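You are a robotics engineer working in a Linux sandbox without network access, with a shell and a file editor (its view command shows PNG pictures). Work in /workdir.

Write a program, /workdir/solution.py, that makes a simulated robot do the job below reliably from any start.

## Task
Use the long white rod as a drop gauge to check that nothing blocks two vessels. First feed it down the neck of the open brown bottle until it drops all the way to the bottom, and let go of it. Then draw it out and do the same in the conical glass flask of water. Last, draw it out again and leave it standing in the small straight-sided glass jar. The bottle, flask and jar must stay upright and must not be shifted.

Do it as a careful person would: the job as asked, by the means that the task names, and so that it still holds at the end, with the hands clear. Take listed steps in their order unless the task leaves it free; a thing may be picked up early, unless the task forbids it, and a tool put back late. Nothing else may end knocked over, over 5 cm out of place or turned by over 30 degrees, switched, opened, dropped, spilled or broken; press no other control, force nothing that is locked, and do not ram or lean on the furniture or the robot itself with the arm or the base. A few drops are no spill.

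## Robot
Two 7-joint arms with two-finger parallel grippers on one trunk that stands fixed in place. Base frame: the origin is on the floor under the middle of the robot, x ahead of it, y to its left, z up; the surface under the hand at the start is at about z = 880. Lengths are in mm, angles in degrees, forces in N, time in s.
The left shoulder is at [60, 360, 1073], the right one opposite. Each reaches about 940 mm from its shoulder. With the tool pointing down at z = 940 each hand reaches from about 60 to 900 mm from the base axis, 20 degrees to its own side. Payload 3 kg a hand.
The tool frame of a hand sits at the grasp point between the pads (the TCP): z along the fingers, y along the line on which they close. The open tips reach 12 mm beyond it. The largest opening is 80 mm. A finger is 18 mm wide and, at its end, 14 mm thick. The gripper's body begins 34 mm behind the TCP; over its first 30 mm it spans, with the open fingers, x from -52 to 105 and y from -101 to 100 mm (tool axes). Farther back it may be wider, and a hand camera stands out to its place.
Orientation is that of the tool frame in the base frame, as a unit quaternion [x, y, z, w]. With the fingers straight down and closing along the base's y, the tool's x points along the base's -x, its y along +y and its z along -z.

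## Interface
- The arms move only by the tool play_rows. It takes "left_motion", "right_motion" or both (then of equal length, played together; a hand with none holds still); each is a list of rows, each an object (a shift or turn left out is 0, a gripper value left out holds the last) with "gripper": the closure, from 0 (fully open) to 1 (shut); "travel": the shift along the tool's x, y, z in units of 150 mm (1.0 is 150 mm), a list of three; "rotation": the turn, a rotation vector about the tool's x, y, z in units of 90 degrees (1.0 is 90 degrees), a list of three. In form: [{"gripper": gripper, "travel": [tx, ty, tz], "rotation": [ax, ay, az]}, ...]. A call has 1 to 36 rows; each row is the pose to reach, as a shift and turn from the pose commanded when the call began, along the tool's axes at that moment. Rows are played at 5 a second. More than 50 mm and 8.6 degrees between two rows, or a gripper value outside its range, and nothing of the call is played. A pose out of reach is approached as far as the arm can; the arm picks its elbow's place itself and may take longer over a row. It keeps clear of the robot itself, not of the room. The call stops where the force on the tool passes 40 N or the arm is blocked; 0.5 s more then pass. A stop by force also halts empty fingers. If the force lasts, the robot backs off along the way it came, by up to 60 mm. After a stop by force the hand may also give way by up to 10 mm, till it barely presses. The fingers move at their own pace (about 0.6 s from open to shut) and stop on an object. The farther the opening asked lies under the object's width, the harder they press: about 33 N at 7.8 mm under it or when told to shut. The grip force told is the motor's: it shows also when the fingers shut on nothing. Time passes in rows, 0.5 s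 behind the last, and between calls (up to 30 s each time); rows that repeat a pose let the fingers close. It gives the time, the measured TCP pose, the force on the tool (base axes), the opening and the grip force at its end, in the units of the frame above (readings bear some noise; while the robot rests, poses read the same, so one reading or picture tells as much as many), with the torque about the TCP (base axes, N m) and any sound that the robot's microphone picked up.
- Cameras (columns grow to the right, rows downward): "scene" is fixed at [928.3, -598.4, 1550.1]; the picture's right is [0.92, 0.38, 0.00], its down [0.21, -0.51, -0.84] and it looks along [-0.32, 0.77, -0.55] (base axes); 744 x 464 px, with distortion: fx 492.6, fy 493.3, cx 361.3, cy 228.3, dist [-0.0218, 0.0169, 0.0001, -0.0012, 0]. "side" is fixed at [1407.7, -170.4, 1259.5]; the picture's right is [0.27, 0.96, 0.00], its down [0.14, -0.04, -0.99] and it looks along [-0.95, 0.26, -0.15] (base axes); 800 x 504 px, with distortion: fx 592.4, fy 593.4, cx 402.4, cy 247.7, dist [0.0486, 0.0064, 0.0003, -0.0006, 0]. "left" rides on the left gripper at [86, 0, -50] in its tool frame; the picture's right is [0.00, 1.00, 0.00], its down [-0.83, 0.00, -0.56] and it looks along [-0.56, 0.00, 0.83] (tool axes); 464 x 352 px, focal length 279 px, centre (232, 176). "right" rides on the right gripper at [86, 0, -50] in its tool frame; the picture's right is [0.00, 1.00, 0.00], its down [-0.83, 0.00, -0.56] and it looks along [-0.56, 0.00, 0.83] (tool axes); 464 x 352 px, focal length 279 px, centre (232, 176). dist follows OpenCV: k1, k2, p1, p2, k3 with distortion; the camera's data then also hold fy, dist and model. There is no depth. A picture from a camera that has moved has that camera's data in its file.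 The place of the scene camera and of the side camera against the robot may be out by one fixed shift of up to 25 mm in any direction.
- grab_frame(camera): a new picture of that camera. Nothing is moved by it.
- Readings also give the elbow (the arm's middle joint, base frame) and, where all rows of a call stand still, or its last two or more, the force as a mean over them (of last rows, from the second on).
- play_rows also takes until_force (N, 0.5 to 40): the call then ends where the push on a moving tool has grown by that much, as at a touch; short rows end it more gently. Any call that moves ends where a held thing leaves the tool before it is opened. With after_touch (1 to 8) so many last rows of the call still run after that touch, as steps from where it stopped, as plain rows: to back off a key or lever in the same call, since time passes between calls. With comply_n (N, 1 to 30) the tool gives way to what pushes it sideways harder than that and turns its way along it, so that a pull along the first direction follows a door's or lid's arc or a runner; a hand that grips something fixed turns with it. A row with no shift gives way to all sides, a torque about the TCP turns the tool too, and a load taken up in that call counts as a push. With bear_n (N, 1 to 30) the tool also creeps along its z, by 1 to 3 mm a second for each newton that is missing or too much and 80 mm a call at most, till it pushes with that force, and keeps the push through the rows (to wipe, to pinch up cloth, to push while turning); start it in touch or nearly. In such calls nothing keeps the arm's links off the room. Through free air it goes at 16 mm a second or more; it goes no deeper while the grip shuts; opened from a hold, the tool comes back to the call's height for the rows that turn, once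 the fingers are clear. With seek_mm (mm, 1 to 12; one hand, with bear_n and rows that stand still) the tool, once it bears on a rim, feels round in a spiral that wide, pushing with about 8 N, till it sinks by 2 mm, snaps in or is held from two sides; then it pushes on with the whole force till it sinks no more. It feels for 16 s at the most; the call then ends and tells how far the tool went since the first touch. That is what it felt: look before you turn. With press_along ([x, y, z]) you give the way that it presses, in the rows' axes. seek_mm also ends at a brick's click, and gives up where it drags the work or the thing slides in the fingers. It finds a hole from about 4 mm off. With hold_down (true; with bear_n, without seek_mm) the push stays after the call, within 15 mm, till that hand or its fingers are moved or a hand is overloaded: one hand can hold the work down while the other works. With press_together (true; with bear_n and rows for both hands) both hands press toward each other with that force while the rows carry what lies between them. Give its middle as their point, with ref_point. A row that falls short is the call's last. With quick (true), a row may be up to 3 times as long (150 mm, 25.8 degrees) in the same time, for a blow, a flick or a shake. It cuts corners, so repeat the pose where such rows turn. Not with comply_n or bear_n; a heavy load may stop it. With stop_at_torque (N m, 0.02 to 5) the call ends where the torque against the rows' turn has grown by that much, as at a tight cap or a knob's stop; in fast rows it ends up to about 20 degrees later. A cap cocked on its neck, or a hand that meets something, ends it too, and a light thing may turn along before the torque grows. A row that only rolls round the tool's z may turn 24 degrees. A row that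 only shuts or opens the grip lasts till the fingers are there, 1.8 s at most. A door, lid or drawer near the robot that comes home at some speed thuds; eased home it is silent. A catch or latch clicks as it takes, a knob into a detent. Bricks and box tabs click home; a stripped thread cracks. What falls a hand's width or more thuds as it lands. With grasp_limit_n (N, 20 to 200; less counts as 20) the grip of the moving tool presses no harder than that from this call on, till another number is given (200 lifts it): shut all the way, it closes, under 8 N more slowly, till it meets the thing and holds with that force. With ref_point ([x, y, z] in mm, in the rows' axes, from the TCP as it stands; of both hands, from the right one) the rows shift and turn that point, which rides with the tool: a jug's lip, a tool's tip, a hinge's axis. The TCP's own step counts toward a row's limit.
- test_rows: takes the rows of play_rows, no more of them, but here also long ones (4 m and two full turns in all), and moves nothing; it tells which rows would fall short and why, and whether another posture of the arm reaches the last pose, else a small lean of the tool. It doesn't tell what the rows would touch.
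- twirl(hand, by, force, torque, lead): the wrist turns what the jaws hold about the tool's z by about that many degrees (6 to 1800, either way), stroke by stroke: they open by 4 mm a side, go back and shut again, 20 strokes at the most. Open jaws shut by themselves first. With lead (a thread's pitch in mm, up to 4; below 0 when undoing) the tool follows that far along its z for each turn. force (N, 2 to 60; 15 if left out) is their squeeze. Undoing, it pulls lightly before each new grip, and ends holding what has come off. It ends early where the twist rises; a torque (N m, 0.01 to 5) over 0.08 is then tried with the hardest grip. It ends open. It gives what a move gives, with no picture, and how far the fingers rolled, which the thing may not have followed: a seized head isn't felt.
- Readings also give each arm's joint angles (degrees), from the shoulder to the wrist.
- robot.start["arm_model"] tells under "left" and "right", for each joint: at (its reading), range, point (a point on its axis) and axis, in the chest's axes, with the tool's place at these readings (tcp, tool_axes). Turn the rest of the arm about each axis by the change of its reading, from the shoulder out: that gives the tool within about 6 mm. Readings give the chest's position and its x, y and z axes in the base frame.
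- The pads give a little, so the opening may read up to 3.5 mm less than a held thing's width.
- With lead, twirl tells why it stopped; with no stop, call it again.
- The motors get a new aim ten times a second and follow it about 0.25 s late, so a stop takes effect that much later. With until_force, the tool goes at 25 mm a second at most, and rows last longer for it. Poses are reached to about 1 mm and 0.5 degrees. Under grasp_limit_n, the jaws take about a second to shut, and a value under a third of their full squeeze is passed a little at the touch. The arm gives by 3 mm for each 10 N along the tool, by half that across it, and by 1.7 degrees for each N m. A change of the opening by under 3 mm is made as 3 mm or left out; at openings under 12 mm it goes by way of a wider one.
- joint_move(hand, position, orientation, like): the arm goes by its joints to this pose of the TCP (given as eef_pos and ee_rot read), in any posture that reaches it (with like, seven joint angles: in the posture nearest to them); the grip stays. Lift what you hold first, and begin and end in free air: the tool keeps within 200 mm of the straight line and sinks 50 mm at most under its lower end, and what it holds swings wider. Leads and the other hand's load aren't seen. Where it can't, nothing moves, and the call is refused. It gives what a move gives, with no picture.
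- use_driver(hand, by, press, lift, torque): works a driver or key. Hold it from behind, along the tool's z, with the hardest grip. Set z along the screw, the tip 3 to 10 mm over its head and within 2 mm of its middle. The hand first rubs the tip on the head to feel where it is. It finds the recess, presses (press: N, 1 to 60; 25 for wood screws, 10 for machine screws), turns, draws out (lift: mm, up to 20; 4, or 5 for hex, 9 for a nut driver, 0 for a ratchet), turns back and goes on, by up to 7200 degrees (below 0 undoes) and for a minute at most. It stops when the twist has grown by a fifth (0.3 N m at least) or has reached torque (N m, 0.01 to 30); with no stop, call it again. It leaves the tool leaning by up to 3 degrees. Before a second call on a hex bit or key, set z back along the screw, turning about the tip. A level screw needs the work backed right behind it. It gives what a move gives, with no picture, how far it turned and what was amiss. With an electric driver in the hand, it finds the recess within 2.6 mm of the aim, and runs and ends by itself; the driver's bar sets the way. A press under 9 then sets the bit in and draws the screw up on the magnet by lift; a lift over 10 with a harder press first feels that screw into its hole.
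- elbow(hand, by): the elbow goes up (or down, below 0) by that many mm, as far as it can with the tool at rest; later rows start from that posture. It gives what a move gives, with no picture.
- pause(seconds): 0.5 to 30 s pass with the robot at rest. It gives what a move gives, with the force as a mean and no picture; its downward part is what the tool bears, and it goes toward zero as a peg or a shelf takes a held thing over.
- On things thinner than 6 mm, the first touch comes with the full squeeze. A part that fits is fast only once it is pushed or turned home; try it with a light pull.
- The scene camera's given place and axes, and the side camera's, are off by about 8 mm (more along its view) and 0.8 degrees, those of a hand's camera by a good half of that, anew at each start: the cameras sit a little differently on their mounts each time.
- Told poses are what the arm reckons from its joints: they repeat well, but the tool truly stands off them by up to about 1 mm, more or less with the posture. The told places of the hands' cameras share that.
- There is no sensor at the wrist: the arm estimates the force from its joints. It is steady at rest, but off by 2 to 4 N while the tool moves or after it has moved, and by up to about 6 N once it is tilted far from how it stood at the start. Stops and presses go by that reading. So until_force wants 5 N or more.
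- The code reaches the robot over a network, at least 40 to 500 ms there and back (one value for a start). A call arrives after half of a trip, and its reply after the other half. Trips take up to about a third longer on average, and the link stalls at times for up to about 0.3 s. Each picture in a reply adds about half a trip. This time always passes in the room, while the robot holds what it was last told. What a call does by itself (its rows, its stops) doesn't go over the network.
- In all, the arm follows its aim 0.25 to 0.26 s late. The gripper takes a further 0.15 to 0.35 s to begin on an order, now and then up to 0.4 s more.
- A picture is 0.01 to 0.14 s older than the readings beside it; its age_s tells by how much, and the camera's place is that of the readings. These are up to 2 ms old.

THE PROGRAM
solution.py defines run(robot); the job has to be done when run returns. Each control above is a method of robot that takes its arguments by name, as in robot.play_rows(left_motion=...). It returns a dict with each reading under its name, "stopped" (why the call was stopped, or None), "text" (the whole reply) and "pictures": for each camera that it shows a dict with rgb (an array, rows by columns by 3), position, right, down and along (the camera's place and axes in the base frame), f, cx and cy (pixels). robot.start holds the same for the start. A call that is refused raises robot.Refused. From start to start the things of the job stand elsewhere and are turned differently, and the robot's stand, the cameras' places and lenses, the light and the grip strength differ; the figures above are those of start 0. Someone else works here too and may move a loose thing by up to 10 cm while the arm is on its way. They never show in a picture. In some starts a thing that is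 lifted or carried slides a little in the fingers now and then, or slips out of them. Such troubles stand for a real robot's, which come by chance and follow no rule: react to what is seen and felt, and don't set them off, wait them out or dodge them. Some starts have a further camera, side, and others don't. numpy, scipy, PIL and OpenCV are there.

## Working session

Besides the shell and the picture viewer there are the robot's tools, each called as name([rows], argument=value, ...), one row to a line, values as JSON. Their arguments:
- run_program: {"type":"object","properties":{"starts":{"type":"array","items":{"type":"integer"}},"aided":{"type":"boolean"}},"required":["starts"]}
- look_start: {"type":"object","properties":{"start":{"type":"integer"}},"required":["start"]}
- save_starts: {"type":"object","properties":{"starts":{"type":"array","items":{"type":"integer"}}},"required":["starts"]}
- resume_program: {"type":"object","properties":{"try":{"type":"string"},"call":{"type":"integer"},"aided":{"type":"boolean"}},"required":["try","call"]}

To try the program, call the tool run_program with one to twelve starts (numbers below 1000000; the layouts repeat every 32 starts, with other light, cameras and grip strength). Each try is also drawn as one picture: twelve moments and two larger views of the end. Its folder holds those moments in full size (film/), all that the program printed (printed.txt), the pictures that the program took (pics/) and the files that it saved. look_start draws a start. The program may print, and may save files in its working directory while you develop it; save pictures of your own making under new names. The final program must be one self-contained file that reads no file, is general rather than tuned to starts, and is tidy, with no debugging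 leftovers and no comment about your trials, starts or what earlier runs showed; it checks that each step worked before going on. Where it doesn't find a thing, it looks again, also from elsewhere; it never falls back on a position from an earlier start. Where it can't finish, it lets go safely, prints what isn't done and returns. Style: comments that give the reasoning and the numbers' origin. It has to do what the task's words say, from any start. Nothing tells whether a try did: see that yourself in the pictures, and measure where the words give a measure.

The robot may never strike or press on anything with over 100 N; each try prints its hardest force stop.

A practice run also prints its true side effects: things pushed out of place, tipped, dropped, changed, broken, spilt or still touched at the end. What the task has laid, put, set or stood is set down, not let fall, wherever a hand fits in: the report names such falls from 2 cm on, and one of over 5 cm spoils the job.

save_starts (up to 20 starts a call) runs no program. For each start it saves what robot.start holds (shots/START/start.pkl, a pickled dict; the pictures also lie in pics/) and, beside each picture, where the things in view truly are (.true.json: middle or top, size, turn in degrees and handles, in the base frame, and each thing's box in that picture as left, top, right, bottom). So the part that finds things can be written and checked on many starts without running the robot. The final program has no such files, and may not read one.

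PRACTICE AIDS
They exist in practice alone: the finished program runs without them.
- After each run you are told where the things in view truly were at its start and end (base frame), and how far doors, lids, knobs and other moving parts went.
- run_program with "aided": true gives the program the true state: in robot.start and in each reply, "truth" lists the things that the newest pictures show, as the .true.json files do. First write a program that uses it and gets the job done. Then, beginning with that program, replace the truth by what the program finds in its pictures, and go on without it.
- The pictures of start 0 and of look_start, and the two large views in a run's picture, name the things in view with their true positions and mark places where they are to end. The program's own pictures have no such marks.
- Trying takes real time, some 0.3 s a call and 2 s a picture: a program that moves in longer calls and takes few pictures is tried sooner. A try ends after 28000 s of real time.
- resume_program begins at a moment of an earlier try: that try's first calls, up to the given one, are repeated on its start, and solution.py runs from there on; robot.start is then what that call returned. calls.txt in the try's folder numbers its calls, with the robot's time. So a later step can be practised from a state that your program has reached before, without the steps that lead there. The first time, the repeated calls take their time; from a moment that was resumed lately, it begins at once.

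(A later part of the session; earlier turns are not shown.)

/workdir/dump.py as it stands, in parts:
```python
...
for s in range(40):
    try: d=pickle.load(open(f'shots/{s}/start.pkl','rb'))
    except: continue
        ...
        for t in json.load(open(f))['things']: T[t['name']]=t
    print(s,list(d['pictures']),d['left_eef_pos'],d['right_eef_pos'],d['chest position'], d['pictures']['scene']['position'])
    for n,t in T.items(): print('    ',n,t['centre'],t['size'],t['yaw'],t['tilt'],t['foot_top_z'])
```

```bash
cd /workdir; cat > mont.py <<'E'
import sys,pickle,numpy as np,cv2
def mont(ims,cols,labels=None):
    h=max(i.shape[0] for i in ims); w=max(i.shape[1] for i in ims)
    rows=(len(ims)+cols-1)//cols
    M=np.zeros((rows*h,cols*w,3),np.uint8)
    for k,i in enumerate(ims):
        i=i.copy()
        if labels: cv2.putText(i,str(labels[k]),(5,20),0,0.7,(255,255,0),2)
        M[k//cols*h:k//cols*h+i.shape[0],k%cols*w:k%cols*w+i.shape[1]]=i
    return M
if __name__=='__main__':
    cam=sys.argv[1]; ss=[int(a) for a in sys.argv[3:]]
    ims=[pickle.load(open(f'shots/{s}/start.pkl','rb'))['pictures'][cam]['rgb'] for s in ss]
    cv2.imwrite('/tmp/m.png',mont(ims,int(sys.argv[2]),ss)[:,:,::-1])
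E
python3 mont.py scene 3 1 2 3 4 5 6 7 8 9 10 11 18; cp /tmp/m.png /tmp/m1.png;  python3 mont.py left 4 1 2 3 4 5 6 7 8 9 10 11 18; cp /tmp/m.png /tmp/m2.png
```

```text
(no output)
```

View /tmp/m1.png

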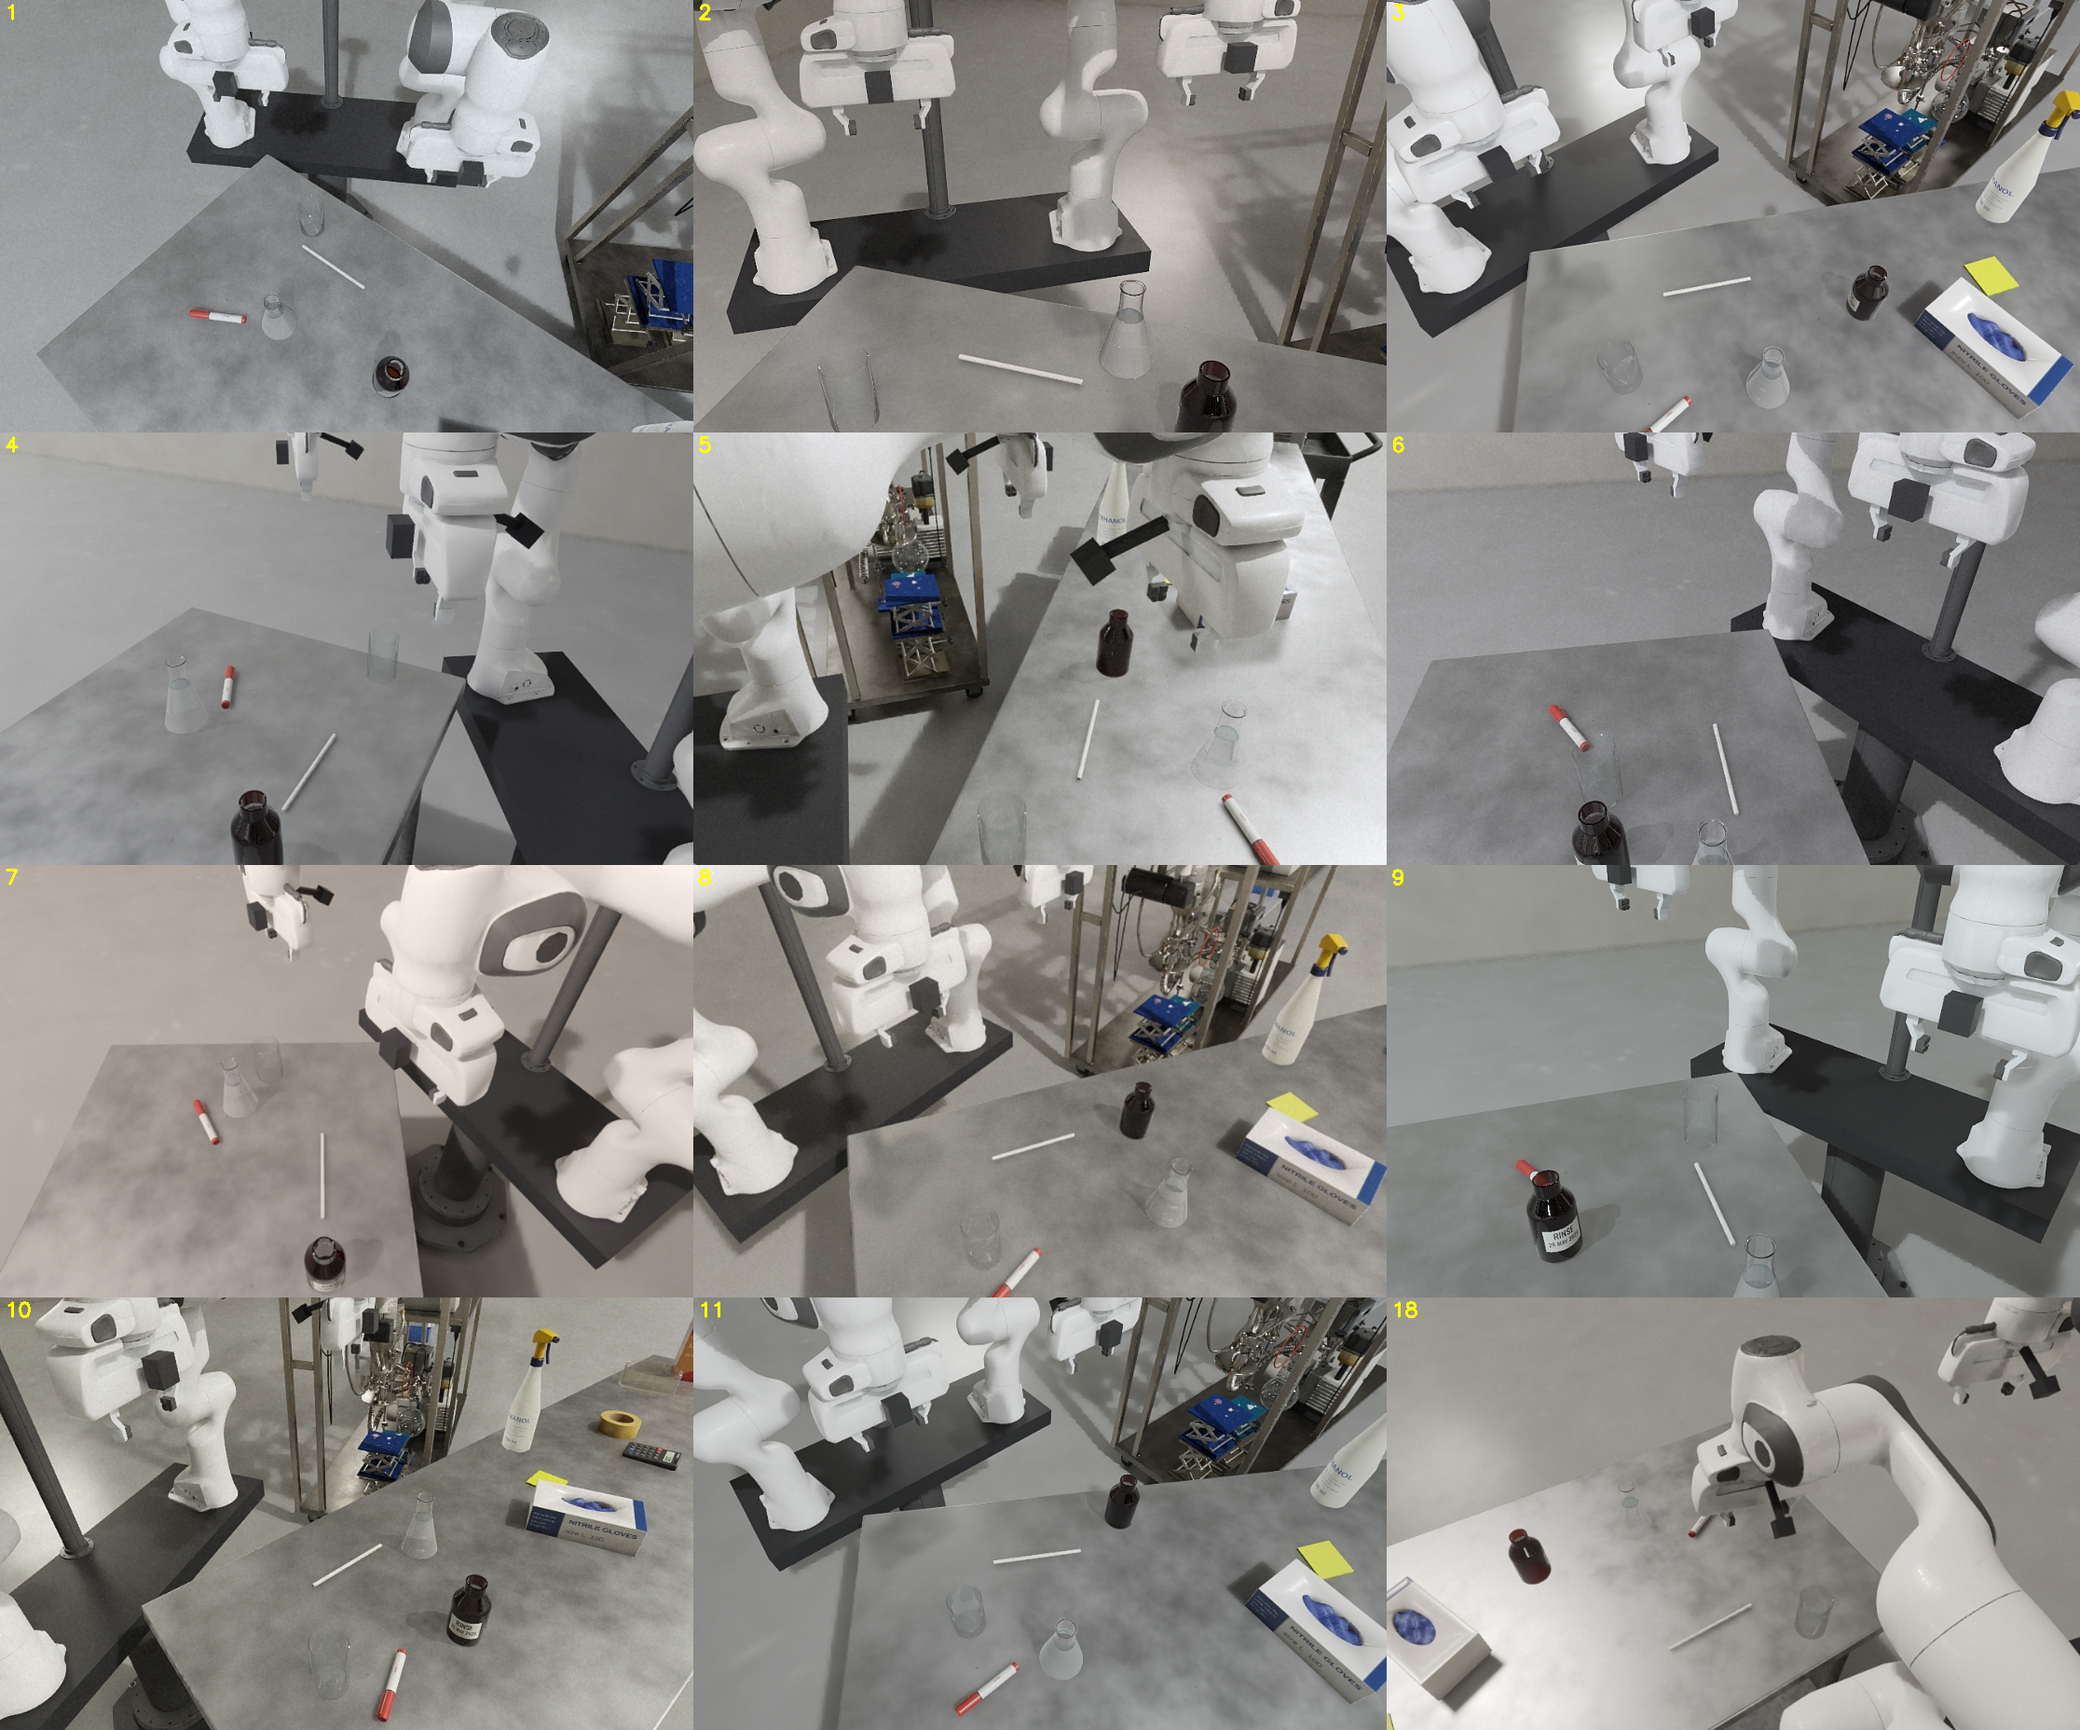

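View /tmp/m2.png

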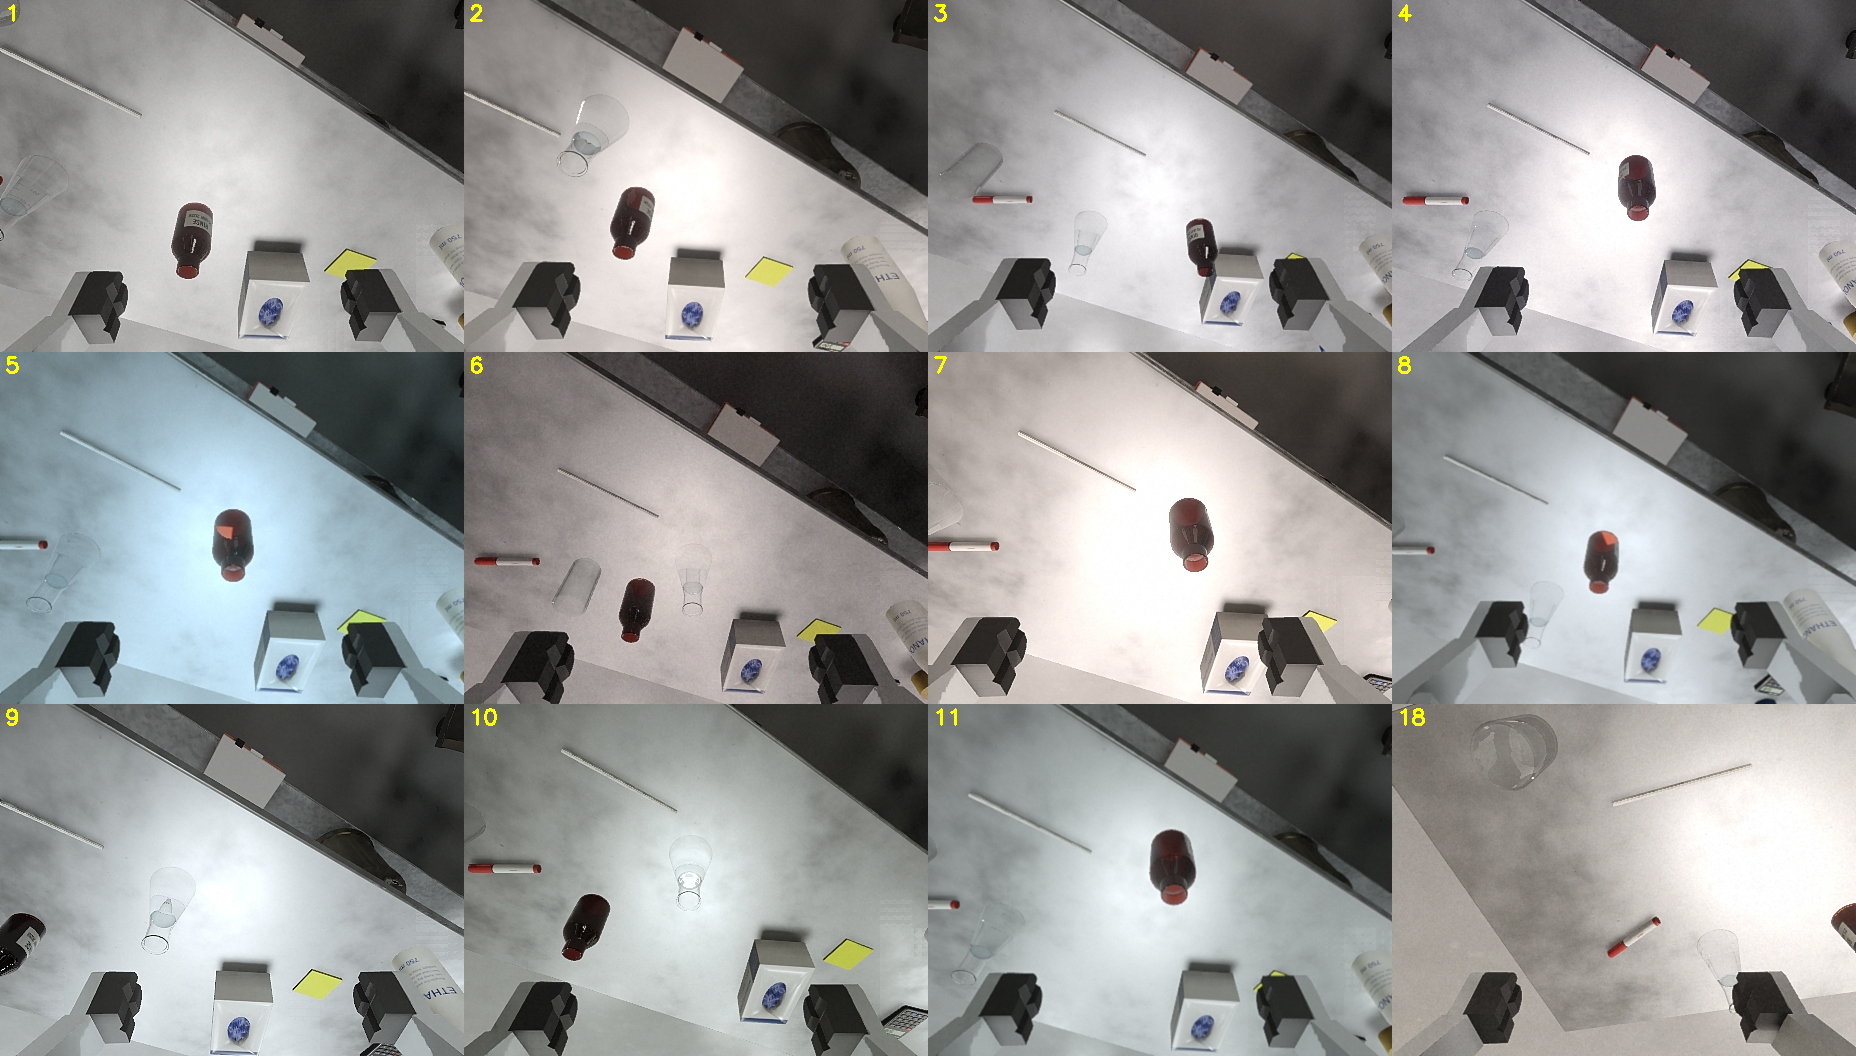

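```bash
cd /workdir; cat > solution.py <<'E'
import numpy as np, time, os, sys
from scipy.spatial.transform import Rotation as Rot
def show(tag,r):
    print('-----',tag, {k:(v if k not in('pictures','text','arm_model') else (list(v) if k=='pictures' else '')) for k,v in r.items()})
    print(r['text'])
def run(robot):
    print(os.getcwd(), os.listdir('.'), sys.version, [a for a in dir(robot) if not a.startswith('_')], os.cpu_count())
    try: print(os.listdir('/workdir'))
    except Exception as e: print(e)
    t=time.time()
    rows=[{"travel":[0,0,-0.02*i],"rotation":[0,-0.05*i,0]} for i in range(1,11)]
    r=robot.test_rows(left_motion=rows); show('test',r); print(time.time()-t)
    r=robot.test_rows(left_motion=[{"travel":[-4,0,0],"rotation":[0,-0.5,0]}]); show('test2',r); print(time.time()-t)
    r=robot.play_rows(left_motion=rows); show('play',r); print(time.time()-t)
    print(type(r['pictures']))
    r=robot.grab_frame(camera='left'); show('grab',r); print(time.time()-t)
    rows=[{"travel":[0,0.2*i,0]} for i in range(1,8)]
    r=robot.play_rows(left_motion=rows); show('play',r); print(time.time()-t)
    r=robot.joint_move(hand='right',position=[700,-200,1200],orientation=Rot.from_euler('y',135,degrees=True).as_quat().tolist()); show('jm',r); print(time.time()-t)
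    r=robot.pause(seconds=0.5); show('pause',r); print(time.time()-t)
    r=robot.elbow(hand='right',by=-50); show('elbow',r); print(time.time()-t)
    r=robot.play_rows(left_motion=[{"gripper":0.5}],right_motion=[{"gripper":1}]); show('play',r); print(time.time()-t)
    t=time.process_time(); a=np.random.rand(1000,1000); a@a; print(time.process_time()-t)
E
```

```text
(no output)
```

run_program(starts=[0], aided=true)

```text
start 0: the program ran to its end; ended at 14 s after 9 calls; force stops 0; side effects: none; picture: runs/003_start0/film.png
truly, at the start (base frame, mm): white stirring rod middle [670.0, 103.0, 884.0], turned -30.0 degrees; lab bottle middle [730.0, 310.0, 948.0], turned -31.0 degrees; conical flask middle [905.0, -135.0, 952.0], turned 97.0 degrees; rod jar middle [494.0, 37.0, 935.0], turned 158.0 degrees
truly, at the end (base frame, mm): white stirring rod middle [670.0, 103.0, 884.0], turned -30.0 degrees; lab bottle middle [730.0, 310.0, 948.0], turned -31.0 degrees; conical flask middle [905.0, -135.0, 952.0], turned 97.0 degrees; rod jar middle [494.0, 37.0, 935.0], turned 158.0 degrees; marker pen middle [834.0, -153.0, 889.0], turned -90.0 degrees
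.19, -0.13], 'left_wrist_torque': [-0.28, -0.31, -0.21], 'left_opening': 40.1, 'left_gripper_force': 0.0, 'left_joint angles': [6.7, -28.8, -23.6, 133.0, 3.6, 30.7, -20.9], 'left_elbow': [-21.2, 403.1, 1386.0], 'right_eef_pos': [699.8, -200.2, 1200.0], 'right_ee_rot': [0.0, 0.924, 0.0, 0.382], 'right_force': [1.0, -2.6, -0.1], 'right_mean force': [0.92, -2.76, 0.03], 'right_wrist_torque': [0.17, 0.12, 0.27], 'right_opening': 0.0, 'right_gripper_force': 26.1, 'right_joint angles': [109.3, -32.2, -81.8, 112.7, -72.0, 44.3, 59.5], 'right_elbow': [189.0, -482.0, 1347.0], "left joints allow a turn about the tool's z of": [230.0, -160.0], "right joints allow a turn about the tool's z of": [70.0, -270.0], 'chest position': [-0.1, -0.2, 1073.0], 'chest axes': [[1.0, 0.0, 0.0], [0.0, 1.0, 0.0], [0.0, 0.0, 1.0]], 'truth': [{'name': 'white stirring rod', 'centre': [670.0, 103.0, 884.0], 'size': [8.0, 8.0, 200.0], 'yaw': -30.0, 'tilt': 90, 'foot_top_z': [880.0, 888.0]}, {'name': 'lab bottle', 'centre': [730.0, 310.0, 948.0], 'size': [70.0, 70.0, 136.0], 'yaw': -31.0, 'tilt': 0, 'foot_top_z': [880.0, 1016.0]}, {'name': 'conical flask', 'centre': [905.0, -135.0, 952.0], 'size': [84.0, 84.0, 145.0], 'yaw': 97.0, 'tilt': 0, 'foot_top_z': [880.0, 1025.0]}, {'name': 'rod jar', 'centre': [494.0, 37.0, 935.0], 'size': [66.0, 66.0, 110.0], 'yaw': 158.0, 'tilt': 0, 'foot_top_z': [880.0, 990.0]}, {'name': 'marker pen', 'centre': [834.0, -153.0, 889.0], 'size': [135.0, 20.0, 18.0], 'yaw': -90.0, 'tilt': 0, 'foot_top_z': [880.0, 898.0]}], 'pictures': []}
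clock: 14.1
left_eef_pos: [563.8, 525.4, 1269.6]
left_ee_rot: [-0.001, 0.925, 0.0, 0.381]
left_force: [-2.0, 2.2, -0.2]
left_mean force: [-1.94, 2.19, -0.13]
left_wrist_torque: [-0.28, -0.31, -0.21]
left_opening: 40.1
left_gripper_force: 0.0
left_joint angles: [6.7, -28.8, -23.6, 133.0, 3.6, 30.7, -20.9]
left_elbow: [-21.2, 403.1, 1386.0]
right_eef_pos: [699.8, -200.2, 1200.0]
right_ee_rot: [0.0, 0.924, 0.0, 0.382]
right_force: [1.0, -2.6, -0.1]
right_mean force: [0.92, -2.76, 0.03]
right_wrist_torque: [0.17, 0.12, 0.27]
right_opening: 0.0
right_gripper_force: 26.1
right_joint angles: [109.3, -32.2, -81.8, 112.7, -72.0, 44.3, 59.5]
right_elbow: [189.0, -482.0, 1347.0]
left joints allow a turn about the tool's z of: [230.0, -160.0]
right joints allow a turn about the tool's z of: [70.0, -270.0]
chest position: [-0.1, -0.2, 1073.0]
chest axes: [[1.0, 0.0, 0.0], [0.0, 1.0, 0.0], [0.0, 0.0, 1.0]]
24.73475670814514
0.04314516399999996
```

```bash
cd /workdir; ls -R runs/003_start0 | head -40; cat runs/003_start0/calls.txt; grep -v "^-----" runs/003_start0/printed.txt | cut -c1-400 | head -120; grep "^----- test" runs/003_start0/printed.txt | cut -c1-600
```

```text
runs/003_start0:
calls.txt
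film
film.png
pics
printed.txt
solution.py

runs/003_start0/film:
00_0s.png
01_0s.png
02_6s.png
03_6s.png
04_6s.png
05_6s.png
06_13s.png
07_13s.png
08_13s.png
09_13s.png
10_14s.png
11_14s.png

runs/003_start0/pics:
000_left.json
000_left.png
000_right.json
000_right.png
000_scene.json
000_scene.png
000_side.json
000_side.png
004_left.json
004_left.png
1 0.2 s test_rows
2 0.4 s test_rows
3 3.3 s play_rows
4 3.5 s grab_frame
5 5.7 s play_rows
6 8.1 s joint_move
7 9.3 s pause
8 12.6 s elbow
9 14.1 s play_rows
/workdir/runs/003_start0 ['.link', 'solution.py', 'printed.txt', 'pics'] 3.13.15 (main, Aug  5 2026, 12:25:43) [GCC 15.3.0] ['Refused', 'start'] 2
['dump.py', 'shots', 'solution.py', 'mont.py', 'pics', 'start0', 'runs']
every row is in reach
0.45749855041503906
left hand would fall short: row 1 (row 1: the arm is stretched; short by 302.0 mm and 23.0 degrees; no clear posture reaches the last pose from here)
1.29807448387146
clock: 3.3
left_eef_pos: [564.0, 314.8, 1269.9]
left_ee_rot: [-0.001, 0.924, 0.0, 0.382]
left_force: [-1.4, 2.2, 1.1]
left_wrist_torque: [-0.18, -0.02, -0.09]
left_opening: 79.9
left_gripper_force: 0.0
left_joint angles: [1.7, -31.4, 3.4, 137.9, -4.2, 28.8, 8.4]
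left_elbow: [-33.9, 358.0, 1386.1]
right_eef_pos: [585.4, -237.7, 1262.8]
right_ee_rot: [0.001, 1.0, 0.0, 0.0]
right_force: [1.3, 0.2, 1.2]
right_wrist_torque: [-0.01, 0.08, 0.06]
right_opening: 79.9
right_gripper_force: 0.0
right_joint angles: [7.0, -2.9, 5.8, 93.7, 0.3, 89.2, 13.0]
right_elbow: [123.9, -343.9, 1393.0]
left joints allow a turn about the tool's z of: [250.0, -160.0]
chest position: [-0.1, -0.2, 1073.0]
chest axes: [[1.0, 0.0, 0.0], [0.0, 1.0, 0.0], [0.0, 0.0, 1.0]]
6.171318769454956
<class 'dict'>
taken
6.957278251647949
clock: 5.7
left_eef_pos: [564.0, 525.6, 1269.6]
left_ee_rot: [0.0, 0.925, -0.001, 0.381]
left_force: [-1.9, 2.1, 1.0]
left_wrist_torque: [-0.17, -0.22, -0.18]
left_opening: 79.9
left_gripper_force: 0.0
left_joint angles: [6.9, -28.8, -23.8, 132.9, 3.8, 30.8, -21.1]
left_elbow: [-21.2, 403.1, 1386.0]
right_eef_pos: [585.5, -237.9, 1262.7]
right_ee_rot: [0.001, 1.0, 0.0, 0.0]
right_force: [0.5, -0.5, -0.3]
right_wrist_torque: [-0.1, 0.08, 0.02]
right_opening: 79.9
right_gripper_force: 0.0
right_joint angles: [7.0, -2.9, 5.8, 93.7, 0.3, 89.2, 13.0]
right_elbow: [123.9, -343.9, 1393.0]
left joints allow a turn about the tool's z of: [230.0, -160.0]
chest position: [0.0, -0.4, 1073.0]
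chest axes: [[1.0, 0.0, -0.0001], [0.0, 1.0, 0.0002], [0.0001, -0.0002, 1.0]]
11.28689980506897
clock: 8.1
left_eef_pos: [563.8, 525.5, 1269.6]
left_ee_rot: [-0.001, 0.925, 0.0, 0.381]
left_force: [-1.5, 2.7, 0.7]
left_wrist_torque: [-0.2, -0.01, -0.17]
left_opening: 79.9
left_gripper_force: 0.2
left_joint angles: [6.7, -28.8, -23.6, 133.0, 3.6, 30.7, -20.9]
left_elbow: [-21.2, 403.1, 1386.0]
right_eef_pos: [699.7, -199.8, 1200.5]
right_ee_rot: [0.001, 0.924, 0.0, 0.382]
right_force: [-0.3, -2.9, 1.0]
right_wrist_torque: [0.19, -0.02, 0.24]
right_opening: 79.9
right_gripper_force: 0.0
right_joint angles: [6.7, -1.4, 7.2, 117.5, -26.5, 21.9, 34.9]
right_elbow: [132.1, -340.9, 1390.9]
chest position: [-0.1, -0.2, 1073.0]
chest axes: [[1.0, 0.0, 0.0], [0.0, 1.0, 0.0], [0.0, 0.0, 1.0]]
14.587157011032104
clock: 9.3
left_eef_pos: [563.8, 525.4, 1269.6]
left_ee_rot: [-0.001, 0.925, 0.0, 0.381]
left_force: [-1.6, 2.6, 0.5]
left_mean force: [-1.58, 2.64, 0.64]
left_wrist_torque: [-0.2, -0.02, -0.17]
left_opening: 79.9
left_gripper_force: 0.1
left_joint angles: [6.7, -28.8, -23.6, 133.0, 3.6, 30.7, -20.9]
left_elbow: [-21.2, 403.1, 1386.0]
right_eef_pos: [699.6, -199.9, 1200.5]
right_ee_rot: [0.001, 0.924, 0.0, 0.382]
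right_force: [-0.5, -3.0, 1.1]
right_mean force: [-0.5, -2.96, 0.94]
right_wrist_torque: [0.19, -0.02, 0.27]
right_opening: 79.9
right_gripper_force: 0.1
right_joint angles: [6.7, -1.4, 7.2, 117.5, -26.4, 22.0, 34.9]
right_elbow: [132.1, -340.9, 1390.9]
chest position: [-0.1, -0.2, 1073.0]
chest axes: [[1.0, 0.0, 0.0], [0.0, 1.0, 0.0], [0.0, 0.0, 1.0]]
16.7987699508667
clock: 12.6
left_eef_pos: [563.8, 525.6, 1269.5]
left_ee_rot: [-0.001, 0.925, 0.0, 0.381]
left_force: [-2.2, 2.6, 0.0]
left_wrist_torque: [-0.24, -0.3, -0.19]
left_opening: 79.9
left_gripper_force: 0.0
left_joint angles: [6.7, -28.8, -23.6, 133.0, 3.6, 30.7, -20.9]
left_elbow: [-21.2, 403.1, 1386.0]
right_eef_pos: [699.7, -199.5, 1200.2]
right_ee_rot: [0.0, 0.924, 0.0, 0.382]
right_force: [0.5, -1.7, -0.6]
right_wrist_torque: [0.07, -0.03, 0.19]
right_opening: 79.9
right_gripper_force: 0.1
right_joint angles: [109.4, -32.3, -81.8, 112.7, -72.1, 44.4, 59.5]
right_elbow: [190.1, -482.7, 1347.0]
chest position: [-0.1, -0.2, 1073.0]
chest axes: [[1.0, 0.0, 0.0], [0.0, 1.0, 0.0], [0.0, 0.0, 1.0]]
21.697681188583374
clock: 14.1
left_eef_pos: [563.8, 525.4, 1269.6]
left_ee_rot: [-0.001, 0.925, 0.0, 0.381]
left_force: [-2.0, 2.2, -0.2]
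left_mean force: [-1.94, 2.19, -0.13]
left_wrist_torque: [-0.28, -0.31, -0.21]
left_opening: 40.1
----- test {'stopped': None, 'text': '', 'every row is in reach': '', 'truth': [{'name': 'white stirring rod', 'centre': [670.0, 103.0, 884.0], 'size': [8.0, 8.0, 200.0], 'yaw': -30.0, 'tilt': 90, 'foot_top_z': [880.0, 888.0]}, {'name': 'lab bottle', 'centre': [730.0, 310.0, 948.0], 'size': [70.0, 70.0, 136.0], 'yaw': -31.0, 'tilt': 0, 'foot_top_z': [880.0, 1016.0]}, {'name': 'conical flask', 'centre': [905.0, -135.0, 952.0], 'size': [84.0, 84.0, 145.0], 'yaw': 97.0, 'tilt': 0, 'foot_top_z': [880.0, 1025.0]}, {'name': 'rod jar', 'centre': [494.0, 37.0, 935.0], 'size': [66.0, 66.0, 110.0], 'yaw
----- test2 {'stopped': None, 'text': '', 'left hand would fall short': 'row 1 (row 1: the arm is stretched; short by 302.0 mm and 23.0 degrees; no clear posture reaches the last pose from here)', 'truth': [{'name': 'white stirring rod', 'centre': [670.0, 103.0, 884.0], 'size': [8.0, 8.0, 200.0], 'yaw': -30.0, 'tilt': 90, 'foot_top_z': [880.0, 888.0]}, {'name': 'lab bottle', 'centre': [730.0, 310.0, 948.0], 'size': [70.0, 70.0, 136.0], 'yaw': -31.0, 'tilt': 0, 'foot_top_z': [880.0, 1016.0]}, {'name': 'conical flask', 'centre': [905.0, -135.0, 952.0], 'size': [84.0, 84.0, 145.0], 'yaw': 97.0, '
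```

View /workdir/runs/003_start0/film.png

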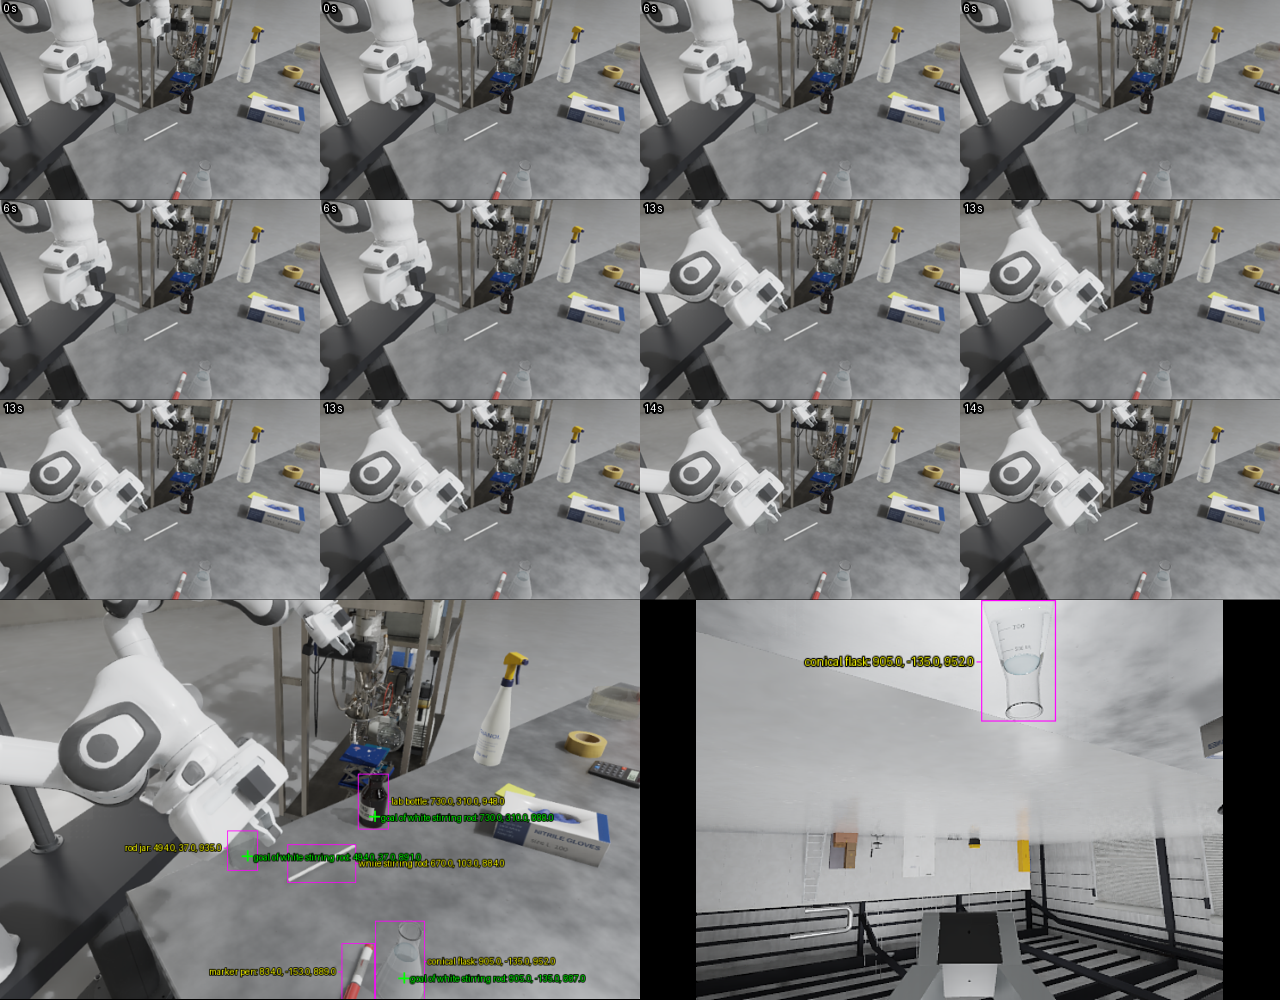

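```bash
cd /workdir; cat > z.py <<'E'
import pickle,json,glob,numpy as np,cv2
from mont import mont
ims=[]
for s,cam,name in [(2,'scene','conical flask'),(2,'side','conical flask'),(2,'scene','lab bottle'),(9,'scene','lab bottle'),(0,'side','lab bottle'),(0,'side','rod jar'),(2,'scene','rod jar'),(18,'left','rod jar'),(2,'left','conical flask'),(9,'left','conical flask'),(7,'left','lab bottle'),(6,'left','rod jar')]:
    d=pickle.load(open(f'shots/{s}/start.pkl','rb'))
    t=[t for t in json.load(open(f'shots/{s}/pics/000_{cam}.true.json'))['things'] if t['name']==name][0]
    l,tp,r,b=t['box']; cx,cy=(l+r)/2,(tp+b)/2; h=max(r-l,b-tp)*0.6
    M=np.array([[200/h,0,200-cx*200/h],[0,200/h,200-cy*200/h]])
    ims.append(cv2.warpAffine(d['pictures'][cam]['rgb'],M,(400,400),flags=cv2.INTER_CUBIC))
cv2.imwrite('/tmp/m.png',mont(ims,4)[:,:,::-1])
for s in range(0,40,3):
    d=pickle.load(open(f'shots/{s}/start.pkl','rb'))
    print(s,[(c,p['rgb'].shape[:2],p['f'],p['cx'],p['cy']) for c,p in d['pictures'].items()], d['left_ee_rot'], d['left_joint angles'])
d=pickle.load(open(f'shots/18/start.pkl','rb')); print(d['text'])
E
python3 z.py
```

```text
0 [('scene', (464, 744), 492.6, 361.3, 228.3), ('right', (352, 464), 278.9, 232.0, 176.0), ('left', (352, 464), 278.9, 232.0, 176.0), ('side', (504, 800), 592.4, 402.4, 247.7)] [0.0, 1.0, 0.0, 0.0] [3.2, -9.7, 1.7, 104.7, 0.3, 84.9, 4.8]
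3 [('scene', (464, 744), 486.1, 361.3, 228.3), ('right', (352, 464), 278.9, 232.0, 176.0), ('left', (352, 464), 278.9, 232.0, 176.0), ('side', (504, 800), 571.6, 402.4, 247.7)] [0.0, 1.0, 0.0, 0.0] [12.2, -17.7, 10.1, 96.4, 3.1, 101.0, 22.4]
6 [('scene', (464, 744), 540.2, 361.3, 228.3), ('right', (352, 464), 278.9, 232.0, 176.0), ('left', (352, 464), 278.9, 232.0, 176.0), ('side', (504, 800), 635.3, 402.4, 247.7)] [0.0, 1.0, 0.0, 0.0] [14.0, -18.3, 9.7, 102.1, 3.1, 96.0, 23.5]
9 [('scene', (464, 744), 588.9, 361.3, 228.3), ('right', (352, 464), 278.9, 232.0, 176.0), ('left', (352, 464), 278.9, 232.0, 176.0), ('side', (504, 800), 675.6, 402.4, 247.7)] [0.0, 1.0, 0.0, 0.0] [0.9, -4.3, -0.9, 98.2, -0.1, 86.1, 0.0]
12 [('scene', (464, 744), 451.0, 361.3, 228.3), ('right', (352, 464), 278.9, 232.0, 176.0), ('left', (352, 464), 278.9, 232.0, 176.0), ('side', (504, 800), 654.2, 402.4, 247.7)] [0.0, 1.0, 0.0, 0.0] [15.4, -4.4, 6.8, 82.7, 0.5, 101.7, 22.3]
15 [('scene', (464, 744), 611.5, 361.3, 228.3), ('right', (352, 464), 278.9, 232.0, 176.0), ('left', (352, 464), 278.9, 232.0, 176.0), ('side', (504, 800), 675.6, 402.4, 247.7)] [0.0, 1.0, 0.0, 0.0] [6.3, -20.5, 7.6, 110.8, 2.7, 89.5, 13.3]
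18 [('scene', (464, 744), 514.2, 361.3, 228.3), ('right', (352, 464), 278.9, 232.0, 176.0), ('left', (352, 464), 278.9, 232.0, 176.0), ('side', (504, 800), 629.1, 402.4, 247.7)] [0.0, 1.0, 0.0, 0.0] [-4.1, -47.3, -6.5, 134.8, -4.7, 92.3, -8.7]
21 [('scene', (464, 744), 607.6, 361.3, 228.3), ('right', (352, 464), 278.9, 232.0, 176.0), ('left', (352, 464), 278.9, 232.0, 176.0), ('side', (504, 800), 569.2, 402.4, 247.7)] [0.001, 1.0, 0.0, 0.001] [12.4, -23.7, 7.7, 108.8, 3.1, 94.7, 19.6]
24 [('scene', (464, 744), 483.3, 361.3, 228.3), ('right', (352, 464), 278.9, 232.0, 176.0), ('left', (352, 464), 278.9, 232.0, 176.0), ('side', (504, 800), 581.7, 402.4, 247.7)] [0.0, 1.0, -0.001, 0.0] [7.9, -14.7, 8.6, 107.2, 2.2, 87.3, 16.2]
27 [('scene', (464, 744), 537.1, 361.3, 228.3), ('right', (352, 464), 278.9, 232.0, 176.0), ('left', (352, 464), 278.9, 232.0, 176.0), ('side', (504, 800), 574.8, 402.4, 247.7)] [0.0, 1.0, 0.0, 0.0] [11.2, -22.7, 8.5, 104.9, 3.3, 97.6, 19.5]
30 [('scene', (464, 744), 467.1, 361.3, 228.3), ('right', (352, 464), 278.9, 232.0, 176.0), ('left', (352, 464), 278.9, 232.0, 176.0), ('side', (504, 800), 675.6, 402.4, 247.7)] [0.0, 1.0, 0.0, 0.0] [15.6, -12.0, 11.9, 92.4, 2.5, 99.3, 27.7]
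33 [('scene', (464, 744), 454.4, 361.3, 228.3), ('right', (352, 464), 278.9, 232.0, 176.0), ('left', (352, 464), 278.9, 232.0, 176.0), ('side', (504, 800), 618.6, 402.4, 247.7)] [0.0, 1.0, 0.0, 0.0] [-2.3, -13.2, -0.4, 98.6, -0.1, 94.6, -2.7]
36 [('scene', (464, 744), 479.9, 361.3, 228.3), ('right', (352, 464), 278.9, 232.0, 176.0), ('left', (352, 464), 278.9, 232.0, 176.0), ('side', (504, 800), 640.4, 402.4, 247.7)] [0.001, 1.0, 0.0, -0.001] [6.8, 2.1, 7.3, 80.6, -0.2, 97.3, 14.0]
39 [('scene', (464, 744), 519.1, 361.3, 228.3), ('right', (352, 464), 278.9, 232.0, 176.0), ('left', (352, 464), 278.9, 232.0, 176.0), ('side', (504, 800), 629.3, 402.4, 247.7)] [0.0, 1.0, 0.0, 0.001] [19.8, -7.9, 5.8, 89.0, 0.8, 98.7, 25.7]
clock: 0.0
left_eef_pos: [345.2, 434.5, 1237.9]
left_ee_rot: [0.0, 1.0, 0.0, 0.0]
left_force: [0.0, 0.0, 0.0]
left_wrist_torque: [0.0, 0.0, 0.0]
left_opening: 79.9
left_gripper_force: 0.0
left_joint angles: [-4.1, -47.3, -6.5, 134.8, -4.7, 92.3, -8.7]
left_elbow: [-117.2, 357.1, 1348.1]
right_eef_pos: [409.6, 13.2, 1337.8]
right_ee_rot: [-0.001, 1.0, -0.001, 0.0]
right_force: [0.0, 0.0, 0.0]
right_wrist_torque: [0.0, 0.0, 0.0]
right_opening: 79.9
right_gripper_force: 0.1
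right_joint angles: [41.4, -3.9, 5.2, 83.4, 0.3, 100.5, 46.5]
right_elbow: [99.9, -315.2, 1393.9]
chest position: [0.0, 0.0, 1072.9]
chest axes: [[1.0, 0.0, 0.0], [0.0, 1.0, 0.0], [0.0, 0.0, 1.0]]
```

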